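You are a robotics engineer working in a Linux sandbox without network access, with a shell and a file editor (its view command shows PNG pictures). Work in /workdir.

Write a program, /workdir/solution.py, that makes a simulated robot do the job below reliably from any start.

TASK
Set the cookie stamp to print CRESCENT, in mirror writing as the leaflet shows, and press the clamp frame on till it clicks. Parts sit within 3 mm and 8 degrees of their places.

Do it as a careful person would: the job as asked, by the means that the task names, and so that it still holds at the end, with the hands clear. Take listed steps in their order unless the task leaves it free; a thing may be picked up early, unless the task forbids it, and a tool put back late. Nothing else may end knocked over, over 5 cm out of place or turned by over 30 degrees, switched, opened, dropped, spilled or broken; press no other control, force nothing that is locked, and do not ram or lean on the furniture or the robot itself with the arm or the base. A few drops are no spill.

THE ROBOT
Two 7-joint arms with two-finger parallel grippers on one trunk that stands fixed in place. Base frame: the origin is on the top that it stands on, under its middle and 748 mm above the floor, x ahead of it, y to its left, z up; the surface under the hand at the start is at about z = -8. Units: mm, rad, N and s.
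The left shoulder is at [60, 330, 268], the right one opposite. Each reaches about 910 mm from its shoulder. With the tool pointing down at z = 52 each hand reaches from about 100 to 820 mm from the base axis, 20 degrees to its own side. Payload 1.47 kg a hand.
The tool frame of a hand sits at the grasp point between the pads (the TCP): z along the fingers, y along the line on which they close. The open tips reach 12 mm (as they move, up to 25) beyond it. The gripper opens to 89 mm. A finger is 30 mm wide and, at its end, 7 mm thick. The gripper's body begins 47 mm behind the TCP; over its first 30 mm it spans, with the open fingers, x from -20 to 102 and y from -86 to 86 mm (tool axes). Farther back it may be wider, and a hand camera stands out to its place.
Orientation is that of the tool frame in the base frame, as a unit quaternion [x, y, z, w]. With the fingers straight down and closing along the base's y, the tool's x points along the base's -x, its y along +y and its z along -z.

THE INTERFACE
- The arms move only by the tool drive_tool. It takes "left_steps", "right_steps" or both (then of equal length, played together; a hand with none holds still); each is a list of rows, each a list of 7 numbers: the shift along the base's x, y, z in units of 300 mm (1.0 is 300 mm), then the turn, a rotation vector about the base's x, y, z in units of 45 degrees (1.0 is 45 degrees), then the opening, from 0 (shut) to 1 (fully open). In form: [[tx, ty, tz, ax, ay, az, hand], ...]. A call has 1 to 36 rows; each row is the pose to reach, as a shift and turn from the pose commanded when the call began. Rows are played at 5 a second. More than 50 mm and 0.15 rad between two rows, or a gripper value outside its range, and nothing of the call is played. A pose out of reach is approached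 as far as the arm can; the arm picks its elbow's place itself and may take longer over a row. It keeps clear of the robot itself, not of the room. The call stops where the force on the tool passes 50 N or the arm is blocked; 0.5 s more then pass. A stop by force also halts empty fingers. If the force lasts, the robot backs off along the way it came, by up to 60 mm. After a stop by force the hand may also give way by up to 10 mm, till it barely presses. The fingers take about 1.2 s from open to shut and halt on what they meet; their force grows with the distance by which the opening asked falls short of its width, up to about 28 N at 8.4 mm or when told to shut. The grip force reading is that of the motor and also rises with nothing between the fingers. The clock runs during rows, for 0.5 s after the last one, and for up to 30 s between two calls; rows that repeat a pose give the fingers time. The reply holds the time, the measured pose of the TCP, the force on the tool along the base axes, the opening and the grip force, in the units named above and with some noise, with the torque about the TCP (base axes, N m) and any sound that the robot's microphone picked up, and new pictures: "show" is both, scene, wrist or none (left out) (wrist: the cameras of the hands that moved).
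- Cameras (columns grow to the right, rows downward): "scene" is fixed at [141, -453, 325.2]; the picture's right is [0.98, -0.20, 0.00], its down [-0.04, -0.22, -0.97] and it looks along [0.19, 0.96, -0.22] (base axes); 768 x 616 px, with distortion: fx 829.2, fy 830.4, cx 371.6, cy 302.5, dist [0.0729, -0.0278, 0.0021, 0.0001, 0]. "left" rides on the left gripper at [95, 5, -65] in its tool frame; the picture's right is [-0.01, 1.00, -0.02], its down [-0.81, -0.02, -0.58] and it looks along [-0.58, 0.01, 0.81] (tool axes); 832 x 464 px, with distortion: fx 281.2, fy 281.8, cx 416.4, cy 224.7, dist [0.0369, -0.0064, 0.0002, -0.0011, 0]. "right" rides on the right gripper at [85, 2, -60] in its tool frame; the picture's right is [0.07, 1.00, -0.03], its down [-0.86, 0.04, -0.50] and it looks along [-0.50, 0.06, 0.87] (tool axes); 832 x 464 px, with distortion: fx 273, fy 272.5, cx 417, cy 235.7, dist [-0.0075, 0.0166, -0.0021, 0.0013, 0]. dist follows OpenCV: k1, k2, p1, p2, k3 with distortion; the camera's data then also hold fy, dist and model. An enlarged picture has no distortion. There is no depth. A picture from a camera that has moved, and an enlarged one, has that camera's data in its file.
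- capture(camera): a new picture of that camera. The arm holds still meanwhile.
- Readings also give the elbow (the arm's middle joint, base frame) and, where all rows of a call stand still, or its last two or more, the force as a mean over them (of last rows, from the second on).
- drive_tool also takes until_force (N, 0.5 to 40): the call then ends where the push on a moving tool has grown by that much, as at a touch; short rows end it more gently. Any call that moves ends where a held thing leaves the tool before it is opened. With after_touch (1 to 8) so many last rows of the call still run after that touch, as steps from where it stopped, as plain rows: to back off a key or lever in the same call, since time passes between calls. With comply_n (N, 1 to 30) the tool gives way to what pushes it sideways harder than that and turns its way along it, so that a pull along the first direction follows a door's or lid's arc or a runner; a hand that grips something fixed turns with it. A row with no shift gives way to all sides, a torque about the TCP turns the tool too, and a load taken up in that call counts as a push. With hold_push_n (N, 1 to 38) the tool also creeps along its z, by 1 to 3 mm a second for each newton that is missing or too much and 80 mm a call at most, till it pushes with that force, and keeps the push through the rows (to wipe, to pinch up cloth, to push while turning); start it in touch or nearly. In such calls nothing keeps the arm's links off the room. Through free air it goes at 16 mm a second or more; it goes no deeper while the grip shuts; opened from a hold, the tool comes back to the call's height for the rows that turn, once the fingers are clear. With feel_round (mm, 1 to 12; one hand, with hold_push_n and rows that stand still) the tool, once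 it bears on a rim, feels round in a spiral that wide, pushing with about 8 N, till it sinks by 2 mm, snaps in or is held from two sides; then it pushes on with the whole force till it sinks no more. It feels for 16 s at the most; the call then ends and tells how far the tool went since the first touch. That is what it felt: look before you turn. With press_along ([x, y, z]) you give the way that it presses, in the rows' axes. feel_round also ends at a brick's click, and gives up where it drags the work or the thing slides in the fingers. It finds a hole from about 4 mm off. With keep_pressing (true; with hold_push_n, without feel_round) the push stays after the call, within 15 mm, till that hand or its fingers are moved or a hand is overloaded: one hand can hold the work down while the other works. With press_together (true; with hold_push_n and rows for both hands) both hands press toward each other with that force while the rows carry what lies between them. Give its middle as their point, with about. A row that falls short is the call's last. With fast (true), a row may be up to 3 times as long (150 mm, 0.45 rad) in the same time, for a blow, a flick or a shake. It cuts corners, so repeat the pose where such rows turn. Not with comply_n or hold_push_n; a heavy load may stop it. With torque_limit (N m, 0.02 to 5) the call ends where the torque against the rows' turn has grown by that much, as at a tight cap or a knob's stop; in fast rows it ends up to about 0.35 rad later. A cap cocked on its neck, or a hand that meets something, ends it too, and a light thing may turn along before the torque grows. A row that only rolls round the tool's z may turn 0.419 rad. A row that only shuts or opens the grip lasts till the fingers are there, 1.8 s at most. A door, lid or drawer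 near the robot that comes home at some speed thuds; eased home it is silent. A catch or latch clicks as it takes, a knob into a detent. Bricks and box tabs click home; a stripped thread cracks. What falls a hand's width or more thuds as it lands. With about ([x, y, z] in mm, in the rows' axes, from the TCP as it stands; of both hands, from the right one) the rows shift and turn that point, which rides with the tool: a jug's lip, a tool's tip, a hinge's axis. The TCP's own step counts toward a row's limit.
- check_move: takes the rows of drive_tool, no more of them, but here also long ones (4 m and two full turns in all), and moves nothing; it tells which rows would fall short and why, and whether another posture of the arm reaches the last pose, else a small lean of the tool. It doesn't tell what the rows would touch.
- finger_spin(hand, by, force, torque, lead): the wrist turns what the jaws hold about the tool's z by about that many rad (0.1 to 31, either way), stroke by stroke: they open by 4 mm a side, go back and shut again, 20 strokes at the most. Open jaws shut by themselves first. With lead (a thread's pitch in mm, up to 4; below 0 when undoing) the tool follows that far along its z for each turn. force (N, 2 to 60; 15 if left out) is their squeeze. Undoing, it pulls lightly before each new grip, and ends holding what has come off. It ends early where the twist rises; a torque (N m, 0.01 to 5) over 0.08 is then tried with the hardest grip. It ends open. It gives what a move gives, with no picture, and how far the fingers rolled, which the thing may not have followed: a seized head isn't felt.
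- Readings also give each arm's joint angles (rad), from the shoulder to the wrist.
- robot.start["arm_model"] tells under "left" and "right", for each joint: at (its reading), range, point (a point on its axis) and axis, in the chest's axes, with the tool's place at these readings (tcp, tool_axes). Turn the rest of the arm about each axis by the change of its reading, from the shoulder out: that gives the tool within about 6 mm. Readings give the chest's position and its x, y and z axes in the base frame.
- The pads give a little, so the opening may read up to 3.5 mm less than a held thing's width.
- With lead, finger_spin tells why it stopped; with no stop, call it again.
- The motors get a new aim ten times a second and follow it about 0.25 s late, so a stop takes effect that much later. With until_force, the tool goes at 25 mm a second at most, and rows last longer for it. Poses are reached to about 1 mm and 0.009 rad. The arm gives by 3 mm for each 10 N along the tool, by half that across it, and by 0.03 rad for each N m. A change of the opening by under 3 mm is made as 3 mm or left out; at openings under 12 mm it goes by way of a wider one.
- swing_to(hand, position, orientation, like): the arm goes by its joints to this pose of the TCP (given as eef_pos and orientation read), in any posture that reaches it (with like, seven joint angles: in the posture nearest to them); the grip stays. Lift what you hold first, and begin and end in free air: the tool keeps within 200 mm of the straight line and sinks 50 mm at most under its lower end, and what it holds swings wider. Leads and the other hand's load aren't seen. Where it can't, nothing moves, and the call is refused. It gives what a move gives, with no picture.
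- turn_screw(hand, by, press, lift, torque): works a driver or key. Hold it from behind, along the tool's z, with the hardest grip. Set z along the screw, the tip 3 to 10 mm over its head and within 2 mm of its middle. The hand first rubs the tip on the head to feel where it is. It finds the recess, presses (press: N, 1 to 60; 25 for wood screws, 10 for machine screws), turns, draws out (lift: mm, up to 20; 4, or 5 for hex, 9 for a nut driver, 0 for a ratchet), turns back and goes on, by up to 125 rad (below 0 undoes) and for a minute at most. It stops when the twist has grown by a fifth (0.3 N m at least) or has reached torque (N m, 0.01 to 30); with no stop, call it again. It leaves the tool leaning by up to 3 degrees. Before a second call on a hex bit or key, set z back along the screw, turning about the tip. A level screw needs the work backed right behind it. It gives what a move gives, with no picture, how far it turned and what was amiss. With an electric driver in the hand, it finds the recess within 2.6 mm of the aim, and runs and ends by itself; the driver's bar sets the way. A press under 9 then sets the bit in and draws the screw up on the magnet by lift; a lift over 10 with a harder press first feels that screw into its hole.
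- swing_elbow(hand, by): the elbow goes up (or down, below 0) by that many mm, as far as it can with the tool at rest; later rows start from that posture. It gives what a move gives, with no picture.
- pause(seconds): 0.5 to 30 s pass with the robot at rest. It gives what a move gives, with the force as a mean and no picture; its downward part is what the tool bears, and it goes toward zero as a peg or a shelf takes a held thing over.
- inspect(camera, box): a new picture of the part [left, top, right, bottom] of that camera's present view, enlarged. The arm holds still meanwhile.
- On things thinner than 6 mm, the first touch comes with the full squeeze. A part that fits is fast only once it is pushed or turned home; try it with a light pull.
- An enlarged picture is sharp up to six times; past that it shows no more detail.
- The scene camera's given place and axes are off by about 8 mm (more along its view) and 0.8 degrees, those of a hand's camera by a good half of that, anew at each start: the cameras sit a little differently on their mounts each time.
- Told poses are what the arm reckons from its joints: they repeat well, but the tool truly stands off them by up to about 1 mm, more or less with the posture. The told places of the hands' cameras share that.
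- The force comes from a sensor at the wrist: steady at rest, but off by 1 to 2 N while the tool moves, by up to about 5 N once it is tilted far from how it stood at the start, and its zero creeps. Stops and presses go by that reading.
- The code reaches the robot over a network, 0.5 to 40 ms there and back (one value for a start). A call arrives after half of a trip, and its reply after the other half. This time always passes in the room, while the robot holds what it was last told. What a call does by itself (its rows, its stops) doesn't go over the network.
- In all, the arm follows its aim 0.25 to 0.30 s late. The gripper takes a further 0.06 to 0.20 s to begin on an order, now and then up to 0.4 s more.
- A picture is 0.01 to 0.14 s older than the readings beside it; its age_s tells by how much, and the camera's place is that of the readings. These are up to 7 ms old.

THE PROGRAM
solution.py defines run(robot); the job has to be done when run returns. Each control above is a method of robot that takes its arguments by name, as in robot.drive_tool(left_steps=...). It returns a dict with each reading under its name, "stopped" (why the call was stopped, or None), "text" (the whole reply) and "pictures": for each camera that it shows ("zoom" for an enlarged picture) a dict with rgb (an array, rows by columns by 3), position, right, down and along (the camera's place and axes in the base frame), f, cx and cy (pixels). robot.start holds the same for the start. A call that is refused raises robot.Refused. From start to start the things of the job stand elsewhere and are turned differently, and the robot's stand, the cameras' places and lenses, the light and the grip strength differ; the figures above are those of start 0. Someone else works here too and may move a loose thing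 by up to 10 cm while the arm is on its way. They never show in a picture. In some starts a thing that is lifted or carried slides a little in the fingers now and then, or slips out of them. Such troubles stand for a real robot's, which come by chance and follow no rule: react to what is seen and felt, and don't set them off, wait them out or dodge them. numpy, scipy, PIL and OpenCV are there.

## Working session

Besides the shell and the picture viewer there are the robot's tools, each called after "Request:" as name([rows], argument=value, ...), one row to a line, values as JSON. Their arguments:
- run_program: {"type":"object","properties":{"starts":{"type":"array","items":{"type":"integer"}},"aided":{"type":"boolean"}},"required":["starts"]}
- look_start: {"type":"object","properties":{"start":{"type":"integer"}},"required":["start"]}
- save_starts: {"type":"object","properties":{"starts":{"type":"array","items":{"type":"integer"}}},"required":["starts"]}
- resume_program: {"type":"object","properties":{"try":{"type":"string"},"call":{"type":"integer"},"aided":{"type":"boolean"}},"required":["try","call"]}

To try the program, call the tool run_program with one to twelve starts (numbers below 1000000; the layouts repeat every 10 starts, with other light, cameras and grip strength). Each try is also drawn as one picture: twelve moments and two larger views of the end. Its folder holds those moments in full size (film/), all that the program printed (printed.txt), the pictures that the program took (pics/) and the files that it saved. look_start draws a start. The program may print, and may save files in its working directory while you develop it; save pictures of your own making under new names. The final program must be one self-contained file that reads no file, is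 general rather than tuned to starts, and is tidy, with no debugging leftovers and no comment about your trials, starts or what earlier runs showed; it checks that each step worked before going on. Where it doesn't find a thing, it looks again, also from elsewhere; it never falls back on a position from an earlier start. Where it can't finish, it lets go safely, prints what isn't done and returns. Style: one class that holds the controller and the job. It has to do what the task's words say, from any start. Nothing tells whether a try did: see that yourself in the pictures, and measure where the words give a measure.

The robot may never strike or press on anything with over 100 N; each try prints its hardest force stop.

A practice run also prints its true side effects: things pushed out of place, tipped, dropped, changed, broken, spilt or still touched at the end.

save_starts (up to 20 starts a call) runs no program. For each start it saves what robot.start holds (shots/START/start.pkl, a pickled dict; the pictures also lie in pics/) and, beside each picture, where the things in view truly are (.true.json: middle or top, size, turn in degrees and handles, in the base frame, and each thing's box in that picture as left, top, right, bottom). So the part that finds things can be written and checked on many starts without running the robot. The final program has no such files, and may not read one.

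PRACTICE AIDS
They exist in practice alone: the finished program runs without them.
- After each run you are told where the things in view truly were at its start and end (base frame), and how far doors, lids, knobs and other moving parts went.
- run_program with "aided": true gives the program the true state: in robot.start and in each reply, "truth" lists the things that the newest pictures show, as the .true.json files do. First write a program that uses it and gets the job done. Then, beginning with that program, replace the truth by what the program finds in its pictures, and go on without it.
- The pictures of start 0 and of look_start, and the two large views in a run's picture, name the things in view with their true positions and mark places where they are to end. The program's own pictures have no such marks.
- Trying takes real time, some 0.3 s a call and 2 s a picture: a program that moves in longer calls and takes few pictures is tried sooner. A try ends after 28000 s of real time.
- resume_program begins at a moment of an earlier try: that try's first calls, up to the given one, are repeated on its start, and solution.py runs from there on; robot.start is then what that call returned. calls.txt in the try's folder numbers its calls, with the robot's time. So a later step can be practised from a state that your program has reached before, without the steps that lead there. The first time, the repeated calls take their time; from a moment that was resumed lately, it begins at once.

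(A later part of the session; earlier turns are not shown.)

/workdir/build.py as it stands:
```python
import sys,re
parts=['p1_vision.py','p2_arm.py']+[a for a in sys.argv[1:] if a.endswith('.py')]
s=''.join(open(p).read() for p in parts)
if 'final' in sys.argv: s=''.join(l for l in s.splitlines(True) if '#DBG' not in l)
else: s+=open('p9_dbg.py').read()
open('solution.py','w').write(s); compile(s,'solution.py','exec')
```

```bash
cd /workdir && cat p3_job.py; cat p9_dbg.py
```

```text
    # ------------------------------------------------------------ finding things

    def survey(self):
        """Parks the right hand, then finds the stamp and the room's bounds."""
        aside = (np.array(RIGHT_HAND_PARKED) - self.reading["right_eef_pos"]) / 300
        self.robot.drive_tool(right_steps=[[*(aside * k / 14).tolist(), 0, 0, 0, 1] for k in range(1, 15)])
        lookout = hand_down((380, min(330, self.tool[1, 3] - 30), 300), np.pi - 0.1, 0.52)
        level = STAMP_OVER_TABLE - 9
        for shift in ((0, 0, 0), (-30, -70, -30), (20, -140, 10), (-20, 50, 20)):
            self.move(pose(shift) @ lookout)
            view = self.look_at(pose(np.add(shift, (250, 330, 30))), (130, 230))
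            stamp, share = find_stamp(view, level)
            if share > 0.6:
                break
        else:
            raise RuntimeError("the stamp wasn't found")
        self.stamp = pose(on_level(view, pixels(view, stamp[:3, 3]), level), Z * heading(stamp))
        wide = self.look()
        self.bounds = find_bounds(wide, np.r_[self.stamp[:2, 3], self.table])
        self.calibrate(view, stamp)
        wide["camera"] = wide["told"] @ self.correction
        self.bounds = find_bounds(wide, np.r_[self.stamp[:2, 3], self.table])
        self.tray = find_tray(wide, self.table)
        self.note_frame(wide)
        print("tray", self.tray and (self.tray[0][:3, 3], self.tray[1])) #DBG

    def calibrate(self, first_view, first_fit):
        """Views the stamp from several sides to find its pose and size and how the camera truly sits."""
        self.grip(50)
        shape = stamp_shape()
        views, fits = [first_view], [first_fit]
        for x, z, yaw, lean in ((-15, 95, 2, 0), (-40, 70, 2, 0), (-25, 95, 0, 0), (-20, 70, 0, 0), (0, 120, 1, 0.3)):
            if self.travel(rigid(self.stamp) @ hand_down((x, 0, z), yaw * np.pi / 2, lean), flipped=True):
                view = self.look_at(self.stamp, (100, 35))
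                stamp, share = find_stamp(view, self.stamp[2, 3])
                print("  stamp view", round(share, 2)) #DBG
                if share > 0.6:
                    views.append(view)
                    fits.append(stamp)
        if len(views) < 4:
            raise RuntimeError("the stamp wasn't seen from enough sides")
        traces = [trace(view, shape, stamp, 1.0) for view, stamp in zip(views, fits)]

        def unpack(values):
            return pose(values[:3], values[3:6]), pose(values[6:9], Z * values[9], values[10])

        def errors(values):
            correction, stamp = unpack(values)
            misses = np.concatenate([misfit(v["told"] @ correction, stamp, t) for v, t in zip(views, traces)])
            return np.r_[softened(misses / 0.3), values[:3] / 3, values[3:6] / 0.007]

        values = least_squares(errors, np.r_[np.zeros(6), self.stamp[:3, 3], heading(self.stamp), 1], x_scale="jac").x
        self.correction, self.stamp = unpack(values)
        self.size = values[10]
        print("cal", values[:3], values[3:6] * 1000, "stamp", values[6:9], np.degrees(values[9]).round(1), self.size.round(3), np.median(np.abs(errors(values))).round(2)) #DBG

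    def in_room(self, where):
        """Whether something seen at this pose is a real thing, not a picture on the leaflet."""
        return all((where[:3, 3] - point) @ normal > 0 for point, normal in self.bounds)

    def floor_at(self, where):
        """The height of the tray's floor or of the table, whichever is under a pose."""
        if self.tray is not None:
            tray, half = self.tray
            if (np.abs(apply(np.linalg.inv(tray), where[:3, 3])[:2]) > half).any():
                return self.table
        return self.table + TRAY_FLOOR * self.size

    def note_frame(self, view):
        """Updates the loose frame's pose from a picture, if it shows there."""
        found = [(where, share) for where, share in find_frames(view, self.table, self.size)
                 if share > 0.5 and self.in_room(where)]
        if found:
            where, _ = max(found, key=lambda frame: frame[1])
            self.parts = [part for part in self.parts if part[0] != FRAME] + [(FRAME, where)]
            print("    sees frame", self.parts[-1][1][:3, 3], [round(float(s), 2) for _, s in found]) #DBG

    def note_blocks(self, view):
        """Updates the poses of the loose blocks that show in a picture."""
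        found = []
        for letter, where in find_blocks(view, self.table + TRAY_FLOOR * self.size, self.size):
            top = apply(where, Z * STROKE_HEIGHT)
            x, y, _ = apply(np.linalg.inv(self.stamp), on_level(view, pixels(view, top), self.skyline))
            if self.in_room(where) and not (abs(y) < 10 and pocket_x(self.done - 0.5) < x < STAMP_HALF[0]):
                true_top = on_level(view, pixels(view, top), self.floor_at(where) + STROKE_HEIGHT * self.size)
                found.append((letter, pose(true_top - top) @ where))
        self.parts = found + [old for old in self.parts if all(distance(old[1], new[1]) > 11 for new in found)]
        print("    sees", [(l, *w[:2, 3].round().tolist()) for l, w in found]) #DBG

    def note_parts(self, view):
        self.note_blocks(view)
        self.note_frame(view)

    def candidates(self):
        """The poses of the loose parts of the kind that is due."""
        return [where for name, where in self.parts if name == self.name]

    def look_down_on(self, spot, flipped=None):
        """Brings the camera over a spot, given in the stamp's axes, if the arm can."""
        above = rigid(self.stamp) @ pose((*spot, 120))
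        return any(self.travel(above @ pose(turn=Z * yaw) @ hand_down(-80 * X, 0, 0.3), flipped)
                   for yaw in (np.pi / 2, np.pi, 0))

    def seek(self):
        """Looks over the table, from one place after another, till the part that is due has been seen."""
        here = apply(np.linalg.inv(rigid(self.stamp)), self.tool[:3, 3])[:2]
        for spot in [here] * bool(self.setbacks) + LOOKOUTS:
            if not self.candidates() and self.look_down_on(spot):
                wide = self.look()
                self.note_parts(wide)
                below = pose((*wide["camera"][:2, 3], self.table + STROKE_HEIGHT), Z * heading(wide["camera"]))
                for along in (-170, 170, 0):
                    self.note_parts(self.look_at(below @ pose(X * along), (110, 75)))
        if not self.candidates():
            raise RuntimeError("it wasn't found")

    # ------------------------------------------------------------ planning

    def seat(self, index, stamp=None):
        """The pose that the part of this step has to end in."""
        place = np.zeros(3) if STEPS[index] == FRAME else (pocket_x(index), 0, -POCKET_DEPTH)
        return (self.stamp if stamp is None else stamp) @ pose(place)

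    def seated(self):
        return [(name, self.seat(index)) for index, name in enumerate(STEPS[:self.done])]

    def gap(self, tool, opening, moved):
        """The least gap between the hand and the things round it, but for the part at the pose moved."""
        balls = np.vstack([hand_balls(opening), np.pad(np.vstack(finger_points(opening)), ((0, 0), (0, 1)))])
        middles = apply(tool, balls[:, :3])
        boxes = [(where, *extent) for name, where in self.parts + self.seated() for extent in part_boxes(name)
                 if distance(where, moved) > 6 and distance(where, tool) < 150]
        boxes += [(self.stamp, STAMP_HALF, -STAMP_OVER_TABLE, 0),
                  (self.stamp, HOLDER_HALF, -STAMP_OVER_TABLE, HOLDER_TOP)]
        if self.tray is not None:
            boxes.append((*self.tray, 0, TRAY_HEIGHT * self.size))
        gaps = [middles[:, 2] - self.table] + [(middles - point) @ normal - 5 for point, normal in self.bounds]
        for where, half, low, high in boxes:
            local = apply(np.linalg.inv(where), middles) - Z * (low + high) / 2
            gaps.append(np.linalg.norm(np.maximum(np.abs(local) - (*half, (high - low) / 2), 0), axis=1) * self.size)
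        return (np.array(gaps) - balls[:, 3]).min()

    def widest(self, tool, width, moved):
        """How far the fingers can open round the part at the pose moved, which has this width."""
        return width + next((play for play in (9, 6) if self.gap(tool, width + play, moved) > 2), 4)

    def grasps(self):
        """Ways to hold the part that is due, as (cost, tool pose in the part's axes, width).

        The frame is best held by its middle. The pads are wider than a block, so on a block they
        are shifted off the letter that was set before.
        """
        if self.name == FRAME:
            width = 2 * STAMP_HALF[1] * self.size
            for lean, shift, yaw in product((0, 0.25, -0.25, 0.5, -0.5), (0, 20, -20, 40, -40, 60, -60), (np.pi, 0)):
                tips = hand_down((shift * self.size, 0, 2.5 + PAD_HALF * abs(np.sin(lean))), yaw, lean)
                yield abs(shift) / 10 + 10 * abs(lean), tips @ pose(-Z * tip_reach(width)), width
            return
        aside = PAD_HALF + 2.4 - (POCKET_PITCH - BODY_HALF[0]) * self.size
        depths, leans, shifts = (13.5, 10.5, 8), (0, 0.2, -0.2, 0.4, -0.4), (0, aside, -aside)
        for quarter, depth, lean, shift in product(range(4), depths, leans, shifts):
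            width = 2 * BODY_HALF[1 - quarter % 2] * self.size
            tips = hand_down(Z * (BLOCK_HEIGHT - depth) * self.size, quarter * np.pi / 2, lean)
            cost = (0.5, 1, 0, 1)[quarter] + 0.07 * (13.5 - depth) ** 2 + 6 * abs(lean)
            yield cost, tips @ pose((shift, 0, -tip_reach(width))), width

    def whim(self):
        """A random cost that grows with the setbacks, so that a plan that failed isn't simply repeated."""
        return self.random.uniform(0, max(0, self.setbacks - 1))

    def route(self, start, end, moved):
        """The best way to carry the part that is due from one pose to another; it now stands at moved."""
        best, limit = Carry(np.inf), np.inf
        grasps = [(cost + self.whim(), grasp, width) for cost, grasp, width in self.grasps()]
        for cost, grasp, width in sorted(grasps, key=lambda option: option[0]):
            if cost > limit:
                break
            pick, place = rigid(start) @ grasp, rigid(end) @ grasp
            if any(self.gap(tool, width + play, moved) < 1.5 for tool in (place, pick) for play in (4, 0)):
                continue
            opening = self.widest(pick, width, moved)
            picks, pick_costs = self.postures(pick, opening + 4, self.joints)
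            _, families = np.unique(np.round(picks[:, 4] / 2), return_index=True)
            for posture, pick_cost in zip(picks[families], pick_costs[families]):
                places, place_costs = self.postures(place, opening + 4, posture)
                if len(places):
                    flips = abs(places[0, 4] - posture[4]) > 1.5
                    total = cost + 0.2 * pick_cost + 0.6 * place_costs[0] + 3 * flips
                    if total < best.cost:
                        best, limit = Carry(total, start, end, grasp, width, opening, posture), total - 1.5
        return best

    def spacing(self, spot, moved):
        """How far a spot is from the loose parts, but for the one at the pose moved."""
        return min([50] + [distance(spot, where) for _, where in self.parts if distance(where, moved) > 6])

    def free_spots(self, moved):
        """A few roomy poses along the tray's middle where the block now at the pose moved may be stood."""
        if self.tray is None or self.name == FRAME:
            return []
        tray, half = self.tray
        spots = [pose(apply(tray, (x, 0, TRAY_FLOOR * self.size)), Z * heading(self.stamp), self.size)
                 for x in np.linspace(-0.85, 0.85, 19) * half[0]]
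        spots = [spot for spot in spots if self.spacing(spot, moved) > 26]
        spots.sort(key=lambda spot: 0.05 * distance(spot, moved) + 0.1 * distance(spot, self.seat(0))
                   - self.spacing(spot, moved) + 30 * self.whim())
        return [spot @ pose(turn=Z * turn) for spot in spots[:5] for turn in (0, np.pi)]

    def plan(self):
        """The next carry of the part that is due: to its seat or, for a better grasp, to a free spot first."""
        seat, starts = self.seat(self.done), self.candidates()
        if self.name in SYMMETRIC:
            starts += [where @ pose(turn=Z * np.pi) for where in starts]
        if self.name == FRAME:
            starts = [where for where in starts if where[:3, 0] @ seat[:3, 0] >= 0]
        best = min((self.route(start, seat, start) for start in starts), key=lambda carry: carry.cost)
        for start in starts:
            for spot in self.free_spots(start):
                if best.cost > AWKWARD and (first := self.route(start, spot, start)).cost < best.cost:
                    cost = max(first.cost, self.route(spot, seat, start).cost + 1.2)
                    best = first._replace(cost=cost) if cost < best.cost else best
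        if best.start is None:
            raise RuntimeError("the hand can't get at it")
        return best

    # ------------------------------------------------------------ handling

    def hover(self, tool, like):
        """Brings the tool over a pose, in a posture near the given one, by a detour if need be."""
        for spot in LOOKOUTS:
            if self.travel(tool, like=like):
                return
            self.look_down_on(spot, flipped=self.joints[5] < 0)
        raise RuntimeError("the arm found no clear way")

    def forget(self, where):
        self.parts = [part for part in self.parts if distance(part[1], where) > 6]

    def take(self, carry):
        """Picks the part up, after a close look at whether it and its neighbours are still as planned."""
        self.carry, shape = carry, part_shape(self.name)
        self.grip(carry.opening)
        self.hover(rigid(carry.start) @ carry.grasp, carry.posture)
        view = self.look_at_part(carry.start, 35)
        self.forget(carry.start)
        self.note_parts(view)
        seen = [where for where in self.candidates() if matches(self.name, where, carry.start, 12, 0.3)]
        if not seen:
            raise RuntimeError("it is no longer where it was seen")
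        guess = seen[0] @ pose(turn=Z * np.pi * (seen[0][:3, 0] @ carry.start[:3, 0] < 0))
        view = without(view, view["fingers"])
        where, _ = fit([view], shape, guess, (3, 3, 0.05, 0.002, 0.002, 0.1), (2, 1, 0.6))
        print("  seen", change_to(carry.start, where), round(_, 2)) #DBG
        goal = rigid(where) @ carry.grasp
        if self.gap(goal, carry.opening, where) < 0.7:
            self.forget(where)
            self.parts.append((self.name, where))
            raise RuntimeError("there is no room for the fingers")
        self.move(pose(Z * 22) @ goal, step=10)
        self.move(goal, step=3, until_force=6)
        close = self.look_at_part(where, 6)
        print("  before", where[:3, 3]) #DBG
        where, _ = fit([view, without(close, close["fingers"])], shape, where,
                       (2, 2, 0.5, 0.002, 0.002, 0.05), (1, 0.6, 0.5))
        print("  close ", where[:3, 3], round(_, 2)) #DBG
        self.grip(0)
        self.forget(where)
        if abs(self.reading["left_width"] - carry.width) > 2:
            raise RuntimeError("the fingers didn't get it square")
        self.held = np.linalg.inv(carry.grasp) @ pose(scale=self.size)
        self.held[[0, 2], 3] = (np.linalg.inv(self.tool) @ where)[[0, 2], 3]

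    def bring(self, end):
        """Carries the held part over a pose and notes how far it has slid in the fingers."""
        self.hover(end @ np.linalg.inv(self.held), self.joints)
        where = self.tool @ self.held
        view = self.look_at_part(where, 10)
        if not self.holding:
            raise RuntimeError("it slipped out of the fingers")
        if self.name == FRAME:
            fits = [fit([without(view, view["fingers"])], frame_shape(), pose(-Z * slide) @ where,
                        (2, 1, 3, 0.002, 0.1, 0.02), (2.5, 1.5, 0.8, 0.5)) for slide in (0, 4, 8)]
            where = max(fits, key=lambda f: f[1])[0]
            print("  in hand", change_to(self.held, np.linalg.inv(self.tool) @ where) * (1, 1, 1, 1e3, 1e3, 1e3), [f[1].round(2) for f in fits]) #DBG
        else:
            slides = np.arange(-2, 12, 0.2)
            scores = support(view, glyph(self.name), [pose(-Z * slide) @ where for slide in slides], 0.5)
            slide = slides[np.argmax(scores - 0.01 * slides)]
            where = pose(-Z * slide * (slide > 1)) @ where
            print("  SLIDE" if slide > 1 else "  slide", slide.round(1), scores.max().round(2), scores[10].round(2)) #DBG
        self.held = np.linalg.inv(self.tool) @ where

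    def height_over(self, end):
        """How far the held part is above a pose."""
        return (self.tool @ self.held - end)[2, 3]

    def lower(self, end, free):
        """Lowers the held part toward a pose till it touches, slowly for the last free mm."""
        goal = end @ np.linalg.inv(self.held)
        self.move(pose(Z * (self.tool - goal)[2, 3]) @ goal, step=5)
        self.move(pose(Z * free) @ goal, step=4, until_force=8)
        self.drive(pose(-Z * 2.5) @ goal, step=1, until_force=5)
        print("  LOWER", change_to(goal, self.tool) * (1, 1, 1, 1e3, 1e3, 1e3)) #DBG

    def insert(self, seat, free, allowance):
        """Lowers the held part to within an allowance of its seat, feeling round if it lands on a rim."""
        self.lower(seat, free)
        if self.height_over(seat) > allowance:
            self.press(8, rest=3, feel_round=3)
            print("  FEEL", change_to(seat, self.tool @ self.held) * (1, 1, 1, 1e3, 1e3, 1e3)) #DBG
        if self.height_over(seat) > allowance + 2.5:
            raise RuntimeError("it didn't go in")

    def press(self, force, **options):
        """Pushes down with this force."""
        self.drive(self.aim, hold_push_n=force, press_along=[0, 0, -1], **options)
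        self.aim = self.tool

    def let_go(self):
        """Opens the fingers as far as there is room, and rises."""
        if self.held is not None:
            where, self.held = self.tool @ self.held, None
            self.grip(self.widest(self.tool, self.carry.width, where))
        elif self.opening == 0:
            self.grip(self.carry.opening)
        self.rise()

    def put_down(self, spot):
        """Stands the held part on a spot, after a look at whether that is free."""
        self.bring(spot)
        view = self.look_at_part(spot, 35)
        self.note_blocks(without(view, part_corners(self.name, self.tool @ self.held, 2)))
        if self.spacing(spot, self.carry.start) < 15:
            raise RuntimeError("the spot for it isn't free")
        self.lower(spot, 5)
        self.let_go()
        self.parts.append((self.name, spot))

    # ------------------------------------------------------------ the job

    def shows_seated(self):
        """Whether the part that is due shows in its seat from where the camera is."""
        seat = self.seat(self.done)
        view = self.look_at_part(seat, 15)
        if self.name == FRAME:
            where, share = fit([without(view, view["fingers"])], frame_shape(), seat,
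                               (2, 2, 3, 0.01, 0.03, 0.02), (2.5, 1.5, 0.8))
            found = [(FRAME, where)] * bool(share > 0.4)
            print("  END", self.clicked, change_to(self.stamp, where) * (1, 1, 1, 1e3, 1e3, 1e3), round(share, 2)) #DBG
        else:
            found = find_blocks(view, seat[2, 3], self.size)
        print("  check", [(l, change_to(seat, w)[[0, 1, 5]]) for l, w in found if distance(w, seat) < 8]) #DBG
        return any(name == self.name and matches(name, where, seat, 3, 0.2) for name, where in found)

    def sight_pocket(self):
        """The seat of the held block, refined by a close look at the empty pockets."""
        view = self.look_at(self.seat(self.done), (40, 25))
        blocks = [(self.name, self.tool @ self.held)] + self.seated()
        hidden = [*view["fingers"], *(body for name, where in blocks for body in part_corners(name, where, 0.7))]
        stamp, _ = fit([without(view, hidden)], stamp_shape(self.done), self.stamp,
                       (1, 1, 0.02, 0.0005, 0.0005, 0.005), (1.5, 0.8, 0.5))
        print("  stamp", change_to(self.stamp, stamp) * (1, 1, 1, 1e3, 1e3, 1e3), round(_, 2)) #DBG
        return self.seat(self.done, stamp)

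    def put_in(self):
        """Puts the held block into its pocket, or the held frame over the letters."""
        self.bring(self.seat(self.done))
        self.clicked = False
        if self.name == FRAME:
            self.insert(self.stamp, BLOCK_HEIGHT - 1, 4.5)
        else:
            self.insert(self.sight_pocket(), POCKET_DEPTH + 3, 0.5)
        self.let_go()
        if not self.shows_seated():
            raise RuntimeError("it doesn't show in its seat")

    def click_frame(self):
        """Grips the frame by its sides and presses it down; again at other places if it doesn't click."""
        for _, grasp, width in list(self.grasps())[:10:3]:
            goal = rigid(self.stamp) @ grasp
            if self.travel(goal):
                self.move(goal, step=3, until_force=6)
                self.grip(0)
                if abs(self.reading["left_width"] - width) < 2:
                    self.press(CLICK_FORCE, rest=10)
                print("  PRESS", self.clicked) #DBG
                self.let_go()
                if self.clicked:
                    return
        raise RuntimeError("it lies on the stamp, but no click was heard")

    def recover(self):
        """Frees the hand after a setback. Tells whether the part that is due is in its seat after all."""
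        self.drive(self.aim, rest=2)
        if self.holding:
            spots = [self.carry.start] + self.free_spots(self.carry.start) * (self.setbacks > 1)
            self.put_down(spots[self.random.integers(len(spots))])
            return False
        self.let_go()
        over_seat = distance(self.tool, self.seat(self.done)) < 40
        return over_seat and any(self.look_down_on((0, y)) and self.shows_seated() for y in (0, 50))

    def advance(self):
        """Carries the part that is due to its seat, or to a spot for a better grasp. Tells whether it is seated."""
        self.seek()
        carry = self.plan()
        print("PART", self.name, carry.start[:3, 3], "to", carry.end[:3, 3], "cost %.1f" % carry.cost, "grasp", carry.grasp[:3, 3], heading(carry.grasp).round(2), round(carry.opening, 1), carry.posture) #DBG
        self.take(carry)
        if distance(carry.end, self.seat(self.done)) > 1:
            self.put_down(carry.end)
            return False
        self.put_in()
        return True

    def set_part(self):
        """Brings the part that is due to its seat, starting over after a setback."""
        self.setbacks = 0
        for _ in range(ATTEMPTS):
            try:
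                if (self.setbacks and self.recover()) or self.advance():
                    return
            except (RuntimeError, self.robot.Refused) as trouble:
                print(f"Setback with {self.name}: {trouble}")
                self.look() #DBG
                self.setbacks += 1
        raise RuntimeError(f"{self.name} couldn't be put in its place")

    def stand_clear(self):
        """Stands what the hand may still hold on whatever is below it, lets go and rises well clear."""
        self.drive(self.aim, rest=2)
        if self.holding:
            self.drive(pose(Z * (self.table - (self.tool @ self.held)[2, 3])) @ self.aim, step=4, until_force=5)
        self.let_go()
        self.drive(pose(Z * 60) @ self.aim)

    def work(self):
        """Does the job, or as much of it as can be done."""
        try:
            self.survey()
            for self.done in range(len(STEPS)):
                self.set_part()
            self.click_frame()
            print(f"The stamp is set to {WORD} and the frame has clicked on.")
        except (RuntimeError, self.robot.Refused) as trouble:
            print(f"Not done: {', '.join(STEPS[self.done:])} ({trouble}).")
        if self.stamp is not None:
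            with suppress(RuntimeError, self.robot.Refused):
                self.stand_clear()
        print("RESULT", self.done + self.clicked, "t", self.reading["t"]) #DBG


def run(robot):
    CookieStampJob(robot).work()


import pickle, sys, traceback
np.set_printoptions(suppress=True, precision=2, linewidth=220)
LOG = []
def _note(self, what, goal):
    r = self.reading
    extra = {k: v for k, v in r.items() if not k.startswith(("left_", "right_", "chest", "left joints", "stopped")) and k not in ("t", "text", "pictures", "truth", "stopped")}
    print("   ", r["t"], what, self.tool[:3, 3], "err", change_to(goal, self.tool)[:3].round(1), "F", r["left_wrist_force"], "w", r["left_width"], (r["stopped"] or "").split("; the commanded")[0], extra or "")
def _keep(self, picture):
    f = sys._getframe(2)
    while f.f_code.co_name in ("look", "look_at", "look_at_part"): f = f.f_back
    LOG.append(dict(tag=f.f_code.co_name, pic={k: v for k, v in picture.items() if k != "rgb"}, tool=self.tool, correction=self.correction, stamp=self.stamp,
                    size=self.size, filled=self.done, held=self.held, parts=self.parts, bounds=self.bounds, tray=self.tray, width=self.reading["left_width"], joints=self.joints, truth=self.reading.get("truth"), t=self.reading["t"],
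                    loc={k: v for k, v in f.f_locals.items() if isinstance(v, (str, int, float)) or (isinstance(v, np.ndarray) and v.size <= 16)}))
    print("    pic", len(LOG) - 1, f.f_code.co_name)
CookieStampJob.note, CookieStampJob.keep = _note, _keep
_run = run
def run(robot):
    import contextlib
    with open("trace.txt", "w") as out, contextlib.redirect_stdout(out):
        try: _run(robot)
        except Exception: traceback.print_exc(file=out); raise
        finally: pickle.dump(LOG, open("log.pkl", "wb"))
    print(open("trace.txt").read().splitlines()[-1][:200])
```

```bash
cd /workdir && python3 build.py p3_job.py && cat judge.py tr.sh
```

```text
import sys,glob,pickle,numpy as np
# judge a run from the last truth seen of each thing
for d in sorted(glob.glob('runs/'+sys.argv[1]+'*')):
    t=open(d+'/trace.txt').read()
    print(d[5:],'feel',t.count('FEEL'),'slides',t.count('SLIDE'),'parts',t.count('\nPART'),'refused',t.count('  refused'),'|',*[l[13:75]+';' for l in t.splitlines() if l.startswith('Setback')],t.splitlines()[-1][:90])
#!/bin/bash
# usage: tr.sh RUN [pattern]
for d in runs/$1*; do echo "== $d"; grep -E "${2:-^PART|Setback|SLIDE|PRESS|END|Error|refused|RESULT}" $d/trace.txt | cut -c1-${3:-150}; done
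```

Request:
run_program(starts=[420,407,431,432,433,434,435,436,437,438,439,444], aided=true)

```text
start 420: the program ran to its end; ended at 413 s after 304 calls; force stops 0; side effects: none; picture: runs/020_start420/film.png
truly, at the start (base frame, mm): letter c block middle [340.0, 426.0, 9.0], turned 95.0 degrees; letter r block middle [355.0, 375.0, 9.0], turned -104.0 degrees; letter e block middle [374.0, 115.0, 9.0], turned 75.0 degrees; letter s block middle [362.0, 198.0, 9.0], turned 137.0 degrees; letter c block middle [361.0, 157.0, 9.0], turned 3.0 degrees; letter e block middle [359.0, 314.0, 9.0], turned -111.0 degrees; letter n block middle [343.0, 466.0, 9.0], turned 48.0 degrees; letter t block middle [339.0, 523.0, 9.0], turned 29.0 degrees; clamp frame middle [226.0, 218.0, -2.0], turned -89.0 degrees; star die middle [343.0, -2.0, 6.0], turned -127.0 degrees; stamp block middle [289.0, 355.0, 17.0], turned -87.0 degrees; hand wheel middle [262.0, 21.0, 1.0], turned -46.0 degrees; letter a block middle [356.0, 343.0, 9.0], turned -84.0 degrees; crescent die middle [376.0, -130.0, 6.0], turned -69.0 degrees; leaflet middle [555.0, 264.0, 131.0], turned -83.0 degrees; nose collar middle [269.0, -78.0, 1.0], turned -81.0 degrees
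truly, at the end (base frame, mm): letter c block middle [289.0, 365.0, 43.0], turned -87.0 degrees; letter r block middle [292.0, 309.0, 43.0], turned -86.0 degrees; letter e block middle [291.0, 328.0, 43.0], turned -87.0 degrees; letter s block middle [290.0, 346.0, 43.0], turned 93.0 degrees; letter c block middle [293.0, 291.0, 43.0], turned -87.0 degrees; letter e block middle [288.0, 383.0, 43.0], turned -85.0 degrees; letter n block middle [287.0, 401.0, 43.0], turned -87.0 degrees; letter t block middle [285.0, 420.0, 43.0], turned -87.0 degrees; clamp frame middle [289.0, 355.0, 44.0], turned -87.0 degrees; stamp block middle [289.0, 355.0, 17.0], turned -87.0 degrees; letter a block middle [356.0, 343.0, 9.0], turned -84.0 degrees; letter tray middle [357.0, 321.0, -4.0], turned -87.0 degrees; letter l block middle [360.0, 255.0, 9.0], turned 93.0 degrees; leaflet middle [555.0, 264.0, 131.0], turned -83.0 degrees; press barrel middle [377.0, -292.0, 40.0], turned -113.0 degrees; hand wheel middle [262.0, 21.0, 1.0], turned -46.0 degrees
RESULT 9 t 412.7

start 407: the program ran to its end; ended at 567 s after 406 calls; force stops 0; side effects: none; picture: runs/020_start407/film.png
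truly, at the start (base frame, mm): letter c block middle [309.0, 273.0, 10.0], turned 39.0 degrees; letter r block middle [259.0, 33.0, 10.0], turned 72.0 degrees; letter e block middle [266.0, -17.0, 10.0], turned -11.0 degrees; letter s block middle [296.0, 177.0, 10.0], turned 134.0 degrees; letter c block middle [338.0, 343.0, 10.0], turned 147.0 degrees; letter e block middle [319.0, 312.0, 10.0], turned -14.0 degrees; letter n block middle [330.0, 395.0, 10.0], turned 148.0 degrees; letter t block middle [284.0, 96.0, 10.0], turned -154.0 degrees; clamp frame middle [148.0, 44.0, -1.0], turned -74.0 degrees; leaflet middle [502.0, 161.0, 123.0], turned -114.0 degrees; stamp block middle [222.0, 231.0, 18.0], turned -100.0 degrees; letter a block middle [300.0, 212.0, 10.0], turned -98.0 degrees; letter l block middle [284.0, 128.0, 10.0], turned 79.0 degrees; letter tray middle [296.0, 191.0, -3.0], turned -101.0 degrees
truly, at the end (base frame, mm): letter c block middle [211.0, 168.0, 44.0], turned -100.0 degrees; letter r block middle [215.0, 186.0, 44.0], turned -100.0 degrees; letter e block middle [218.0, 204.0, 44.0], turned -100.0 degrees; letter s block middle [221.0, 222.0, 44.0], turned -100.0 degrees; letter c block middle [224.0, 241.0, 44.0], turned -100.0 degrees; letter e block middle [227.0, 259.0, 44.0], turned -100.0 degrees; letter n block middle [230.0, 277.0, 44.0], turned -100.0 degrees; letter t block middle [233.0, 295.0, 44.0], turned -100.0 degrees; clamp frame middle [222.0, 231.0, 45.0], turned -100.0 degrees; stamp block middle [222.0, 231.0, 18.0], turned -100.0 degrees; letter a block middle [300.0, 212.0, 10.0], turned -98.0 degrees; letter tray middle [296.0, 191.0, -3.0], turned -101.0 degrees; letter l block middle [284.0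, 128.0, 10.0], turned 79.0 degrees; leaflet middle [502.0, 161.0, 123.0], turned -114.0 degrees; leaflet middle [404.0, -382.0, 123.0], turned -115.0 degrees; hand wheel middle [108.0, -107.0, 3.0], turned -100.0 degrees
RESULT 9 t 567.5

start 431: the program ran to its end; ended at 424 s after 319 calls; force stops 0; side effects: none; picture: runs/020_start431/film.png
truly, at the start (base frame, mm): letter c block middle [437.0, 236.0, 7.0], turned 21.0 degrees; letter r block middle [433.0, 137.0, 7.0], turned 136.0 degrees; letter e block middle [438.0, 432.0, 7.0], turned -177.0 degrees; letter s block middle [426.0, 399.0, 7.0], turned -156.0 degrees; letter c block middle [407.0, 72.0, 7.0], turned 177.0 degrees; letter e block middle [417.0, 371.0, 7.0], turned 70.0 degrees; letter n block middle [436.0, 305.0, 7.0], turned -66.0 degrees; letter t block middle [415.0, 112.0, 7.0], turned 30.0 degrees; clamp frame middle [224.0, 122.0, -3.0], turned -68.0 degrees; star die middle [346.0, 5.0, 6.0], turned -105.0 degrees; stamp block middle [294.0, 351.0, 14.0], turned -90.0 degrees; letter l block middle [424.0, 191.0, 7.0], turned 90.0 degrees; hand wheel middle [246.0, -11.0, 1.0], turned -99.0 degrees; leaflet middle [600.0, 365.0, 119.0], turned -96.0 degrees; letter a block middle [425.0, 274.0, 7.0], turned -87.0 degrees; letter tray middle [425.0, 254.0, -4.0], turned -90.0 degrees
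truly, at the end (base frame, mm): letter c block middle [294.0, 296.0, 37.0], turned -90.0 degrees; letter r block middle [295.0, 311.0, 37.0], turned -90.0 degrees; letter e block middle [295.0, 376.0, 37.0], turned -91.0 degrees; letter s block middle [295.0, 344.0, 37.0], turned 91.0 degrees; letter c block middle [295.0, 360.0, 37.0], turned -91.0 degrees; letter e block middle [294.0, 327.0, 37.0], turned -91.0 degrees; letter n block middle [294.0, 392.0, 37.0], turned -90.0 degrees; letter t block middle [295.0, 409.0, 37.0], turned -90.0 degrees; clamp frame middle [295.0, 352.0, 37.0], turned -90.0 degrees; stamp block middle [295.0, 352.0, 14.0], turned -90.0 degrees; letter a block middle [425.0, 274.0, 7.0], turned -87.0 degrees; letter tray middle [425.0, 254.0, -4.0], turned -90.0 degrees; letter l block middle [424.0, 191.0, 7.0], turned 90.0 degrees; leaflet middle [600.0, 365.0, 119.0], turned -96.0 degrees; press barrel middle [270.0, -317.0, 41.0], turned -101.0 degrees; star die middle [346.0, 5.0, 6.0], turned -105.0 degrees
RESULT 9 t 423.8

start 432: the program ran to its end; ended at 443 s after 322 calls; force stops 0; side effects: none; picture: runs/020_start432/film.png
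truly, at the start (base frame, mm): letter c block middle [376.0, 424.0, 9.0], turned -154.0 degrees; letter r block middle [378.0, 196.0, 9.0], turned 86.0 degrees; letter e block middle [373.0, 473.0, 9.0], turned -24.0 degrees; letter s block middle [350.0, 127.0, 9.0], turned 5.0 degrees; letter c block middle [355.0, 401.0, 9.0], turned 95.0 degrees; letter e block middle [373.0, 523.0, 9.0], turned 117.0 degrees; letter n block middle [365.0, 311.0, 9.0], turned 146.0 degrees; letter t block middle [350.0, 160.0, 9.0], turned 37.0 degrees; clamp frame middle [175.0, 129.0, -1.0], turned -119.0 degrees; leaflet middle [549.0, 355.0, 137.0], turned -98.0 degrees; star die middle [366.0, 2.0, 6.0], turned -111.0 degrees; letter a block middle [362.0, 344.0, 9.0], turned -86.0 degrees; stamp block middle [273.0, 369.0, 16.0], turned -89.0 degrees; hand wheel middle [241.0, 31.0, 3.0], turned -31.0 degrees; letter tray middle [362.0, 321.0, -2.0], turned -89.0 degrees; crescent die middle [371.0, -118.0, 6.0], turned -100.0 degrees
truly, at the end (base frame, mm): letter c block middle [274.0, 378.0, 39.0], turned -89.0 degrees; letter r block middle [274.0, 329.0, 39.0], turned -89.0 degrees; letter e block middle [273.0, 395.0, 39.0], turned -89.0 degrees; letter s block middle [274.0, 362.0, 39.0], turned 91.0 degrees; letter c block middle [274.0, 313.0, 39.0], turned -89.0 degrees; letter e block middle [274.0, 345.0, 39.0], turned -89.0 degrees; letter n block middle [273.0, 411.0, 39.0], turned -89.0 degrees; letter t block middle [272.0, 427.0, 39.0], turned -89.0 degrees; clamp frame middle [274.0, 370.0, 40.0], turned -89.0 degrees; stamp block middle [274.0, 370.0, 16.0], turned -89.0 degrees; letter a block middle [361.0, 344.0, 9.0], turned -86.0 degrees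; letter tray middle [362.0, 321.0, -2.0], turned -89.0 degrees; letter l block middle [363.0, 252.0, 9.0], turned 91.0 degrees; leaflet middle [549.0, 355.0, 137.0], turned -98.0 degrees; press barrel middle [352.0, -276.0, 42.0], turned -74.0 degrees; hand wheel middle [241.0, 31.0, 3.0], turned -31.0 degrees
RESULT 9 t 443.2

start 433: the program ran to its end; ended at 442 s after 330 calls; force stops 0; side effects: none; picture: runs/020_start433/film.png
truly, at the start (base frame, mm): letter c block middle [358.0, 462.0, 8.0], turned 79.0 degrees; letter r block middle [356.0, 547.0, 8.0], turned -73.0 degrees; letter e block middle [384.0, 330.0, 8.0], turned -1.0 degrees; letter s block middle [401.0, 227.0, 8.0], turned -119.0 degrees; letter c block middle [393.0, 413.0, 8.0], turned -92.0 degrees; letter e block middle [380.0, 500.0, 8.0], turned -109.0 degrees; letter n block middle [409.0, 161.0, 8.0], turned 117.0 degrees; letter t block middle [424.0, 202.0, 8.0], turned -129.0 degrees; clamp frame middle [245.0, 161.0, -3.0], turned -102.0 degrees; star die middle [362.0, -31.0, 5.0], turned -130.0 degrees; crescent die middle [404.0, -118.0, 5.0], turned -28.0 degrees; hand wheel middle [283.0, 23.0, 1.0], turned -91.0 degrees; letter a block middle [387.0, 378.0, 8.0], turned -77.0 degrees; leaflet middle [581.0, 327.0, 134.0], turned -83.0 degrees; leaflet middle [638.0, -166.0, 134.0], turned -84.0 degrees; letter tray middle [391.0, 355.0, -5.0], turned -80.0 degrees
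truly, at the end (base frame, mm): letter c block middle [267.0, 378.0, 41.0], turned -84.0 degrees; letter r block middle [272.0, 324.0, 41.0], turned -83.0 degrees; letter e block middle [270.0, 342.0, 41.0], turned -85.0 degrees; letter s block middle [268.0, 360.0, 41.0], turned -84.0 degrees; letter c block middle [274.0, 307.0, 41.0], turned -85.0 degrees; letter e block middle [265.0, 395.0, 41.0], turned -85.0 degrees; letter n block middle [263.0, 413.0, 41.0], turned 96.0 degrees; letter t block middle [261.0, 430.0, 41.0], turned -84.0 degrees; clamp frame middle [268.0, 369.0, 41.0], turned -84.0 degrees; stamp block middle [268.0, 369.0, 16.0], turned -84.0 degrees; letter a block middle [386.0, 378.0, 8.0], turned -77.0 degrees; letter tray middle [390.0, 355.0, -5.0], turned -80.0 degrees; letter l block middle [402.0, 287.0, 8.0], turned 100.0 degrees; leaflet middle [581.0, 327.0, 134.0], turned -83.0 degrees; press barrel middle [391.0, -258.0, 47.0], turned -37.0 degrees; hand wheel middle [283.0, 23.0, 1.0], turned -91.0 degrees
RESULT 9 t 441.6

start 434: the program ran to its end; ended at 483 s after 362 calls; force stops 0; side effects: none; picture: runs/020_start434/film.png
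truly, at the start (base frame, mm): letter c block middle [311.0, 353.0, 7.0], turned 157.0 degrees; letter r block middle [347.0, 203.0, 7.0], turned -60.0 degrees; letter e block middle [280.0, 482.0, 7.0], turned -92.0 degrees; letter s block middle [346.0, 264.0, 7.0], turned -79.0 degrees; letter c block middle [280.0, 547.0, 7.0], turned 12.0 degrees; letter e block middle [324.0, 224.0, 7.0], turned 120.0 degrees; letter n block middle [292.0, 437.0, 7.0], turned -91.0 degrees; letter t block middle [264.0, 582.0, 7.0], turned 146.0 degrees; clamp frame middle [144.0, 148.0, -4.0], turned -102.0 degrees; star die middle [365.0, 50.0, 5.0], turned -113.0 degrees; leaflet middle [473.0, 436.0, 122.0], turned -80.0 degrees; crescent die middle [334.0, -26.0, 5.0], turned -54.0 degrees; hand wheel middle [284.0, 97.0, 0.0], turned -112.0 degrees; ribbon die middle [413.0, -121.0, 5.0], turned -58.0 degrees; leaflet middle [637.0, -142.0, 122.0], turned -75.0 degrees; letter a block middle [306.0, 407.0, 7.0], turned -77.0 degrees
truly, at the end (base frame, mm): letter c block middle [237.0, 362.0, 36.0], turned -79.0 degrees; letter r block middle [234.0, 378.0, 36.0], turned -79.0 degrees; letter e block middle [221.0, 441.0, 36.0], turned -79.0 degrees; letter s block middle [227.0, 409.0, 36.0], turned -79.0 degrees; letter c block middle [224.0, 425.0, 36.0], turned -79.0 degrees; letter e block middle [230.0, 393.0, 36.0], turned -79.0 degrees; letter n block middle [218.0, 456.0, 36.0], turned -79.0 degrees; letter t block middle [215.0, 472.0, 36.0], turned -79.0 degrees; clamp frame middle [226.0, 417.0, 36.0], turned -79.0 degrees; stamp block middle [226.0, 417.0, 13.0], turned -79.0 degrees; letter a block middle [307.0, 407.0, 7.0], turned -77.0 degrees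; letter tray middle [310.0, 386.0, -5.0], turned -80.0 degrees; letter l block middle [321.0, 321.0, 7.0], turned 100.0 degrees; leaflet middle [473.0, 436.0, 122.0], turned -80.0 degrees; hand wheel middle [284.0, 97.0, 0.0], turned -112.0 degrees; chilled dough log middle [297.0, -290.0, 25.0], turned -169.0 degrees
RESULT 9 t 483.1

start 435: the program ran to its end; ended at 465 s after 342 calls; force stops 0; side effects: none; picture: runs/020_start435/film.png
truly, at the start (base frame, mm): letter c block middle [362.0, 535.0, 7.0], turned -60.0 degrees; letter r block middle [386.0, 102.0, 7.0], turned -61.0 degrees; letter e block middle [380.0, 141.0, 7.0], turned -72.0 degrees; letter s block middle [375.0, 381.0, 7.0], turned 150.0 degrees; letter c block middle [382.0, 290.0, 7.0], turned 41.0 degrees; letter e block middle [365.0, 487.0, 7.0], turned 176.0 degrees; letter n block middle [374.0, 184.0, 7.0], turned 113.0 degrees; letter t block middle [372.0, 434.0, 7.0], turned -157.0 degrees; clamp frame middle [234.0, 114.0, -3.0], turned -70.0 degrees; star die middle [316.0, -2.0, 4.0], turned -71.0 degrees; letter l block middle [383.0, 231.0, 7.0], turned 94.0 degrees; leaflet middle [587.0, -167.0, 122.0], turned -80.0 degrees; crescent die middle [337.0, -104.0, 4.0], turned -96.0 degrees; stamp block middle [247.0, 359.0, 15.0], turned -86.0 degrees; hand wheel middle [240.0, -12.0, 1.0], turned -59.0 degrees; leaflet middle [558.0, 389.0, 122.0], turned -89.0 degrees
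truly, at the end (base frame, mm): letter c block middle [247.0, 368.0, 40.0], turned -86.0 degrees; letter r block middle [251.0, 315.0, 40.0], turned -86.0 degrees; letter e block middle [249.0, 333.0, 40.0], turned -86.0 degrees; letter s block middle [248.0, 351.0, 40.0], turned -85.0 degrees; letter c block middle [252.0, 298.0, 40.0], turned -86.0 degrees; letter e block middle [245.0, 386.0, 40.0], turned -86.0 degrees; letter n block middle [244.0, 403.0, 40.0], turned 94.0 degrees; letter t block middle [243.0, 421.0, 40.0], turned -86.0 degrees; clamp frame middle [247.0, 359.0, 40.0], turned -86.0 degrees; stamp block middle [247.0, 359.0, 15.0], turned -86.0 degrees; letter a block middle [377.0, 326.0, 7.0], turned -83.0 degrees; letter tray middle [378.0, 302.0, -5.0], turned -86.0 degrees; letter l block middle [383.0, 231.0, 7.0], turned 94.0 degrees; leaflet middle [558.0, 389.0, 122.0], turned -89.0 degrees; press barrel middle [359.0, -323.0, 41.0], turned -124.0 degrees; star die middle [316.0, -2.0, 4.0], turned -71.0 degrees
RESULT 9 t 464.9

start 436: the program ran to its end; ended at 452 s after 321 calls; force stops 0; side effects: none; picture: runs/020_start436/film.png
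truly, at the start (base frame, mm): letter c block middle [327.0, 397.0, 9.0], turned -74.0 degrees; letter r block middle [353.0, 175.0, 9.0], turned -36.0 degrees; letter e block middle [343.0, 231.0, 9.0], turned -131.0 degrees; letter s block middle [343.0, 450.0, 9.0], turned 82.0 degrees; letter c block middle [351.0, 126.0, 9.0], turned 6.0 degrees; letter e block middle [338.0, 514.0, 9.0], turned 146.0 degrees; letter n block middle [344.0, 305.0, 9.0], turned 55.0 degrees; letter t block middle [320.0, 478.0, 9.0], turned -22.0 degrees; clamp frame middle [214.0, 169.0, -2.0], turned -72.0 degrees; star die middle [332.0, 5.0, 6.0], turned -49.0 degrees; stamp block middle [265.0, 357.0, 15.0], turned -86.0 degrees; hand wheel middle [270.0, 38.0, 2.0], turned -102.0 degrees; letter a block middle [341.0, 360.0, 9.0], turned -82.0 degrees; leaflet middle [541.0, 253.0, 124.0], turned -76.0 degrees; crescent die middle [365.0, -126.0, 6.0], turned -104.0 degrees; letter tray middle [343.0, 338.0, -3.0], turned -85.0 degrees
truly, at the end (base frame, mm): letter c block middle [270.0, 300.0, 38.0], turned -86.0 degrees; letter r block middle [269.0, 316.0, 38.0], turned -85.0 degrees; letter e block middle [268.0, 332.0, 38.0], turned -86.0 degrees; letter s block middle [267.0, 348.0, 38.0], turned -85.0 degrees; letter c block middle [266.0, 364.0, 38.0], turned -86.0 degrees; letter e block middle [264.0, 380.0, 38.0], turned -86.0 degrees; letter n block middle [263.0, 397.0, 38.0], turned 94.0 degrees; letter t block middle [262.0, 412.0, 38.0], turned -85.0 degrees; clamp frame middle [266.0, 356.0, 38.0], turned -86.0 degrees; stamp block middle [266.0, 356.0, 15.0], turned -86.0 degrees; letter a block middle [341.0, 360.0, 9.0], turned -82.0 degrees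; letter tray middle [343.0, 338.0, -3.0], turned -85.0 degrees; letter l block middle [349.0, 274.0, 9.0], turned 95.0 degrees; leaflet middle [541.0, 253.0, 124.0], turned -76.0 degrees; hand wheel middle [270.0, 38.0, 2.0], turned -102.0 degrees; press barrel middle [342.0, -313.0, 42.0], turned -81.0 degrees
RESULT 9 t 452.1

start 437: the program ran to its end; ended at 541 s after 413 calls; force stops 0; side effects: none; picture: runs/020_start437/film.png
truly, at the start (base frame, mm): letter c block middle [309.0, 273.0, 10.0], turned 39.0 degrees; letter r block middle [259.0, 33.0, 10.0], turned 72.0 degrees; letter e block middle [266.0, -17.0, 10.0], turned -11.0 degrees; letter s block middle [296.0, 177.0, 10.0], turned 134.0 degrees; letter c block middle [338.0, 343.0, 10.0], turned 147.0 degrees; letter e block middle [319.0, 312.0, 10.0], turned -14.0 degrees; letter n block middle [330.0, 395.0, 10.0], turned 148.0 degrees; letter t block middle [284.0, 96.0, 10.0], turned -154.0 degrees; clamp frame middle [148.0, 44.0, -1.0], turned -74.0 degrees; leaflet middle [502.0, 161.0, 123.0], turned -114.0 degrees; stamp block middle [222.0, 231.0, 18.0], turned -100.0 degrees; letter a block middle [300.0, 212.0, 10.0], turned -98.0 degrees; letter l block middle [284.0, 128.0, 10.0], turned 79.0 degrees; letter tray middle [296.0, 191.0, -3.0], turned -101.0 degrees; star die middle [210.0, -147.0, 7.0], turned -121.0 degrees
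truly, at the end (base frame, mm): letter c block middle [211.0, 167.0, 44.0], turned -100.0 degrees; letter r block middle [214.0, 186.0, 44.0], turned -100.0 degrees; letter e block middle [217.0, 204.0, 44.0], turned -100.0 degrees; letter s block middle [220.0, 222.0, 44.0], turned 81.0 degrees; letter c block middle [224.0, 240.0, 44.0], turned -100.0 degrees; letter e block middle [227.0, 258.0, 44.0], turned -100.0 degrees; letter n block middle [230.0, 276.0, 44.0], turned -100.0 degrees; letter t block middle [233.0, 295.0, 44.0], turned -100.0 degrees; clamp frame middle [222.0, 231.0, 45.0], turned -100.0 degrees; stamp block middle [222.0, 231.0, 18.0], turned -100.0 degrees; letter a block middle [300.0, 212.0, 10.0], turned -98.0 degrees; letter tray middle [296.0, 191.0, -3.0], turned -101.0 degrees; letter l block middle [284.0, 128.0, 10.0], turned 79.0 degrees; leaflet middle [502.0, 161.0, 123.0], turned -114.0 degrees; leaflet middle [404.0, -382.0, 123.0], turned -115.0 degrees; hand wheel middle [108.0, -107.0, 3.0], turned -100.0 degrees
RESULT 9 t 541.3

start 438: the program ran to its end; ended at 421 s after 329 calls; force stops 0; side effects: none; picture: runs/020_start438/film.png
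truly, at the start (base frame, mm): letter c block middle [371.0, 535.0, 8.0], turned 45.0 degrees; letter r block middle [391.0, 428.0, 8.0], turned 11.0 degrees; letter e block middle [378.0, 194.0, 8.0], turned 168.0 degrees; letter s block middle [372.0, 460.0, 8.0], turned 166.0 degrees; letter c block middle [382.0, 360.0, 8.0], turned -114.0 degrees; letter e block middle [372.0, 144.0, 8.0], turned -77.0 degrees; letter n block middle [366.0, 84.0, 8.0], turned 103.0 degrees; letter t block middle [379.0, 289.0, 8.0], turned -82.0 degrees; clamp frame middle [251.0, 127.0, -3.0], turned -122.0 degrees; star die middle [352.0, -62.0, 5.0], turned -134.0 degrees; leaflet middle [549.0, 254.0, 132.0], turned -93.0 degrees; hand wheel middle [236.0, -17.0, 2.0], turned -96.0 degrees; letter a block middle [381.0, 329.0, 8.0], turned -88.0 degrees; letter l block middle [380.0, 231.0, 8.0], turned 89.0 degrees; crescent die middle [338.0, -144.0, 5.0], turned -101.0 degrees; stamp block middle [278.0, 339.0, 14.0], turned -90.0 degrees
truly, at the end (base frame, mm): letter c block middle [278.0, 347.0, 38.0], turned -90.0 degrees; letter r block middle [279.0, 298.0, 38.0], turned -90.0 degrees; letter e block middle [279.0, 363.0, 38.0], turned -90.0 degrees; letter s block middle [279.0, 331.0, 38.0], turned -90.0 degrees; letter c block middle [279.0, 282.0, 38.0], turned -90.0 degrees; letter e block middle [278.0, 315.0, 38.0], turned -90.0 degrees; letter n block middle [278.0, 380.0, 38.0], turned -90.0 degrees; letter t block middle [278.0, 396.0, 38.0], turned -90.0 degrees; clamp frame middle [278.0, 339.0, 38.0], turned -90.0 degrees; stamp block middle [278.0, 339.0, 14.0], turned -90.0 degrees; letter a block middle [381.0, 329.0, 8.0], turned -88.0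 degrees; letter tray middle [380.0, 304.0, -4.0], turned -91.0 degrees; letter l block middle [380.0, 231.0, 8.0], turned 89.0 degrees; leaflet middle [549.0, 254.0, 132.0], turned -93.0 degrees; press barrel middle [260.0, -356.0, 47.0], turned -51.0 degrees; leaflet middle [551.0, -282.0, 132.0], turned -99.0 degrees
RESULT 9 t 420.6

start 439: the program ran to its end; ended at 432 s after 343 calls; force stops 0; side effects: none; picture: runs/020_start439/film.png
truly, at the start (base frame, mm): letter c block middle [302.0, 511.0, 6.0], turned 71.0 degrees; letter r block middle [317.0, 455.0, 6.0], turned -79.0 degrees; letter e block middle [277.0, 542.0, 6.0], turned -49.0 degrees; letter s block middle [328.0, 279.0, 6.0], turned -28.0 degrees; letter c block middle [326.0, 244.0, 6.0], turned 42.0 degrees; letter e block middle [334.0, 364.0, 6.0], turned -78.0 degrees; letter n block middle [367.0, 176.0, 6.0], turned 17.0 degrees; letter t block middle [288.0, 585.0, 6.0], turned 159.0 degrees; clamp frame middle [242.0, 201.0, -4.0], turned -106.0 degrees; leaflet middle [503.0, 448.0, 113.0], turned -79.0 degrees; leaflet middle [594.0, -64.0, 113.0], turned -61.0 degrees; letter a block middle [310.0, 411.0, 6.0], turned -76.0 degrees; crescent die middle [349.0, -33.0, 5.0], turned -50.0 degrees; star die middle [342.0, 83.0, 5.0], turned -84.0 degrees; letter tray middle [314.0, 388.0, -5.0], turned -79.0 degrees; letter l block middle [327.0, 320.0, 6.0], turned 101.0 degrees
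truly, at the end (base frame, mm): letter c block middle [201.0, 365.0, 35.0], turned -78.0 degrees; letter r block middle [198.0, 380.0, 35.0], turned -78.0 degrees; letter e block middle [185.0, 442.0, 35.0], turned -78.0 degrees; letter s block middle [191.0, 411.0, 35.0], turned -78.0 degrees; letter c block middle [188.0, 426.0, 35.0], turned -78.0 degrees; letter e block middle [195.0, 395.0, 35.0], turned -78.0 degrees; letter n block middle [181.0, 457.0, 35.0], turned 102.0 degrees; letter t block middle [178.0, 473.0, 35.0], turned -78.0 degrees; clamp frame middle [189.0, 419.0, 36.0], turned -78.0 degrees; stamp block middle [189.0, 419.0, 12.0], turned -78.0 degrees; letter a block middle [310.0, 411.0, 6.0], turned -76.0 degrees; letter tray middle [314.0, 388.0, -5.0], turned -79.0 degrees; letter l block middle [327.0, 320.0, 6.0], turned 101.0 degrees; leaflet middle [503.0, 448.0, 113.0], turned -79.0 degrees; press barrel middle [355.0, -211.0, 44.0], turned -78.0 degrees; hand wheel middle [266.0, 82.0, 1.0], turned -36.0 degrees
RESULT 9 t 431.7

start 444: the program ran to its end; ended at 494 s after 378 calls; force stops 0; side effects: none; picture: runs/020_start444/film.png
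truly, at the start (base frame, mm): letter c block middle [311.0, 353.0, 7.0], turned 157.0 degrees; letter r block middle [347.0, 203.0, 7.0], turned -60.0 degrees; letter e block middle [280.0, 482.0, 7.0], turned -92.0 degrees; letter s block middle [346.0, 264.0, 7.0], turned -79.0 degrees; letter c block middle [280.0, 547.0, 7.0], turned 12.0 degrees; letter e block middle [324.0, 224.0, 7.0], turned 120.0 degrees; letter n block middle [292.0, 437.0, 7.0], turned -91.0 degrees; letter t block middle [264.0, 582.0, 7.0], turned 146.0 degrees; clamp frame middle [144.0, 148.0, -4.0], turned -102.0 degrees; leaflet middle [473.0, 436.0, 122.0], turned -80.0 degrees; star die middle [365.0, 50.0, 5.0], turned -113.0 degrees; crescent die middle [334.0, -26.0, 5.0], turned -54.0 degrees; hand wheel middle [284.0, 97.0, 0.0], turned -112.0 degrees; letter a block middle [306.0, 407.0, 7.0], turned -77.0 degrees; ribbon die middle [413.0, -121.0, 5.0], turned -58.0 degrees; nose collar middle [250.0, -56.0, 0.0], turned -84.0 degrees
truly, at the end (base frame, mm): letter c block middle [237.0, 362.0, 36.0], turned -78.0 degrees; letter r block middle [234.0, 378.0, 36.0], turned -79.0 degrees; letter e block middle [221.0, 441.0, 36.0], turned -79.0 degrees; letter s block middle [228.0, 410.0, 36.0], turned -79.0 degrees; letter c block middle [225.0, 425.0, 36.0], turned -79.0 degrees; letter e block middle [231.0, 393.0, 36.0], turned -79.0 degrees; letter n block middle [218.0, 456.0, 36.0], turned -79.0 degrees; letter t block middle [215.0, 472.0, 36.0], turned -79.0 degrees; clamp frame middle [226.0, 417.0, 36.0], turned -79.0 degrees; stamp block middle [226.0, 417.0, 13.0], turned -79.0 degrees; letter a block middle [307.0, 407.0, 7.0], turned -77.0 degrees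; letter tray middle [310.0, 386.0, -5.0], turned -80.0 degrees; letter l block middle [321.0, 321.0, 7.0], turned 100.0 degrees; leaflet middle [473.0, 436.0, 122.0], turned -80.0 degrees; hand wheel middle [284.0, 97.0, 0.0], turned -112.0 degrees; chilled dough log middle [297.0, -290.0, 25.0], turned -169.0 degrees
RESULT 9 t 493.8
```

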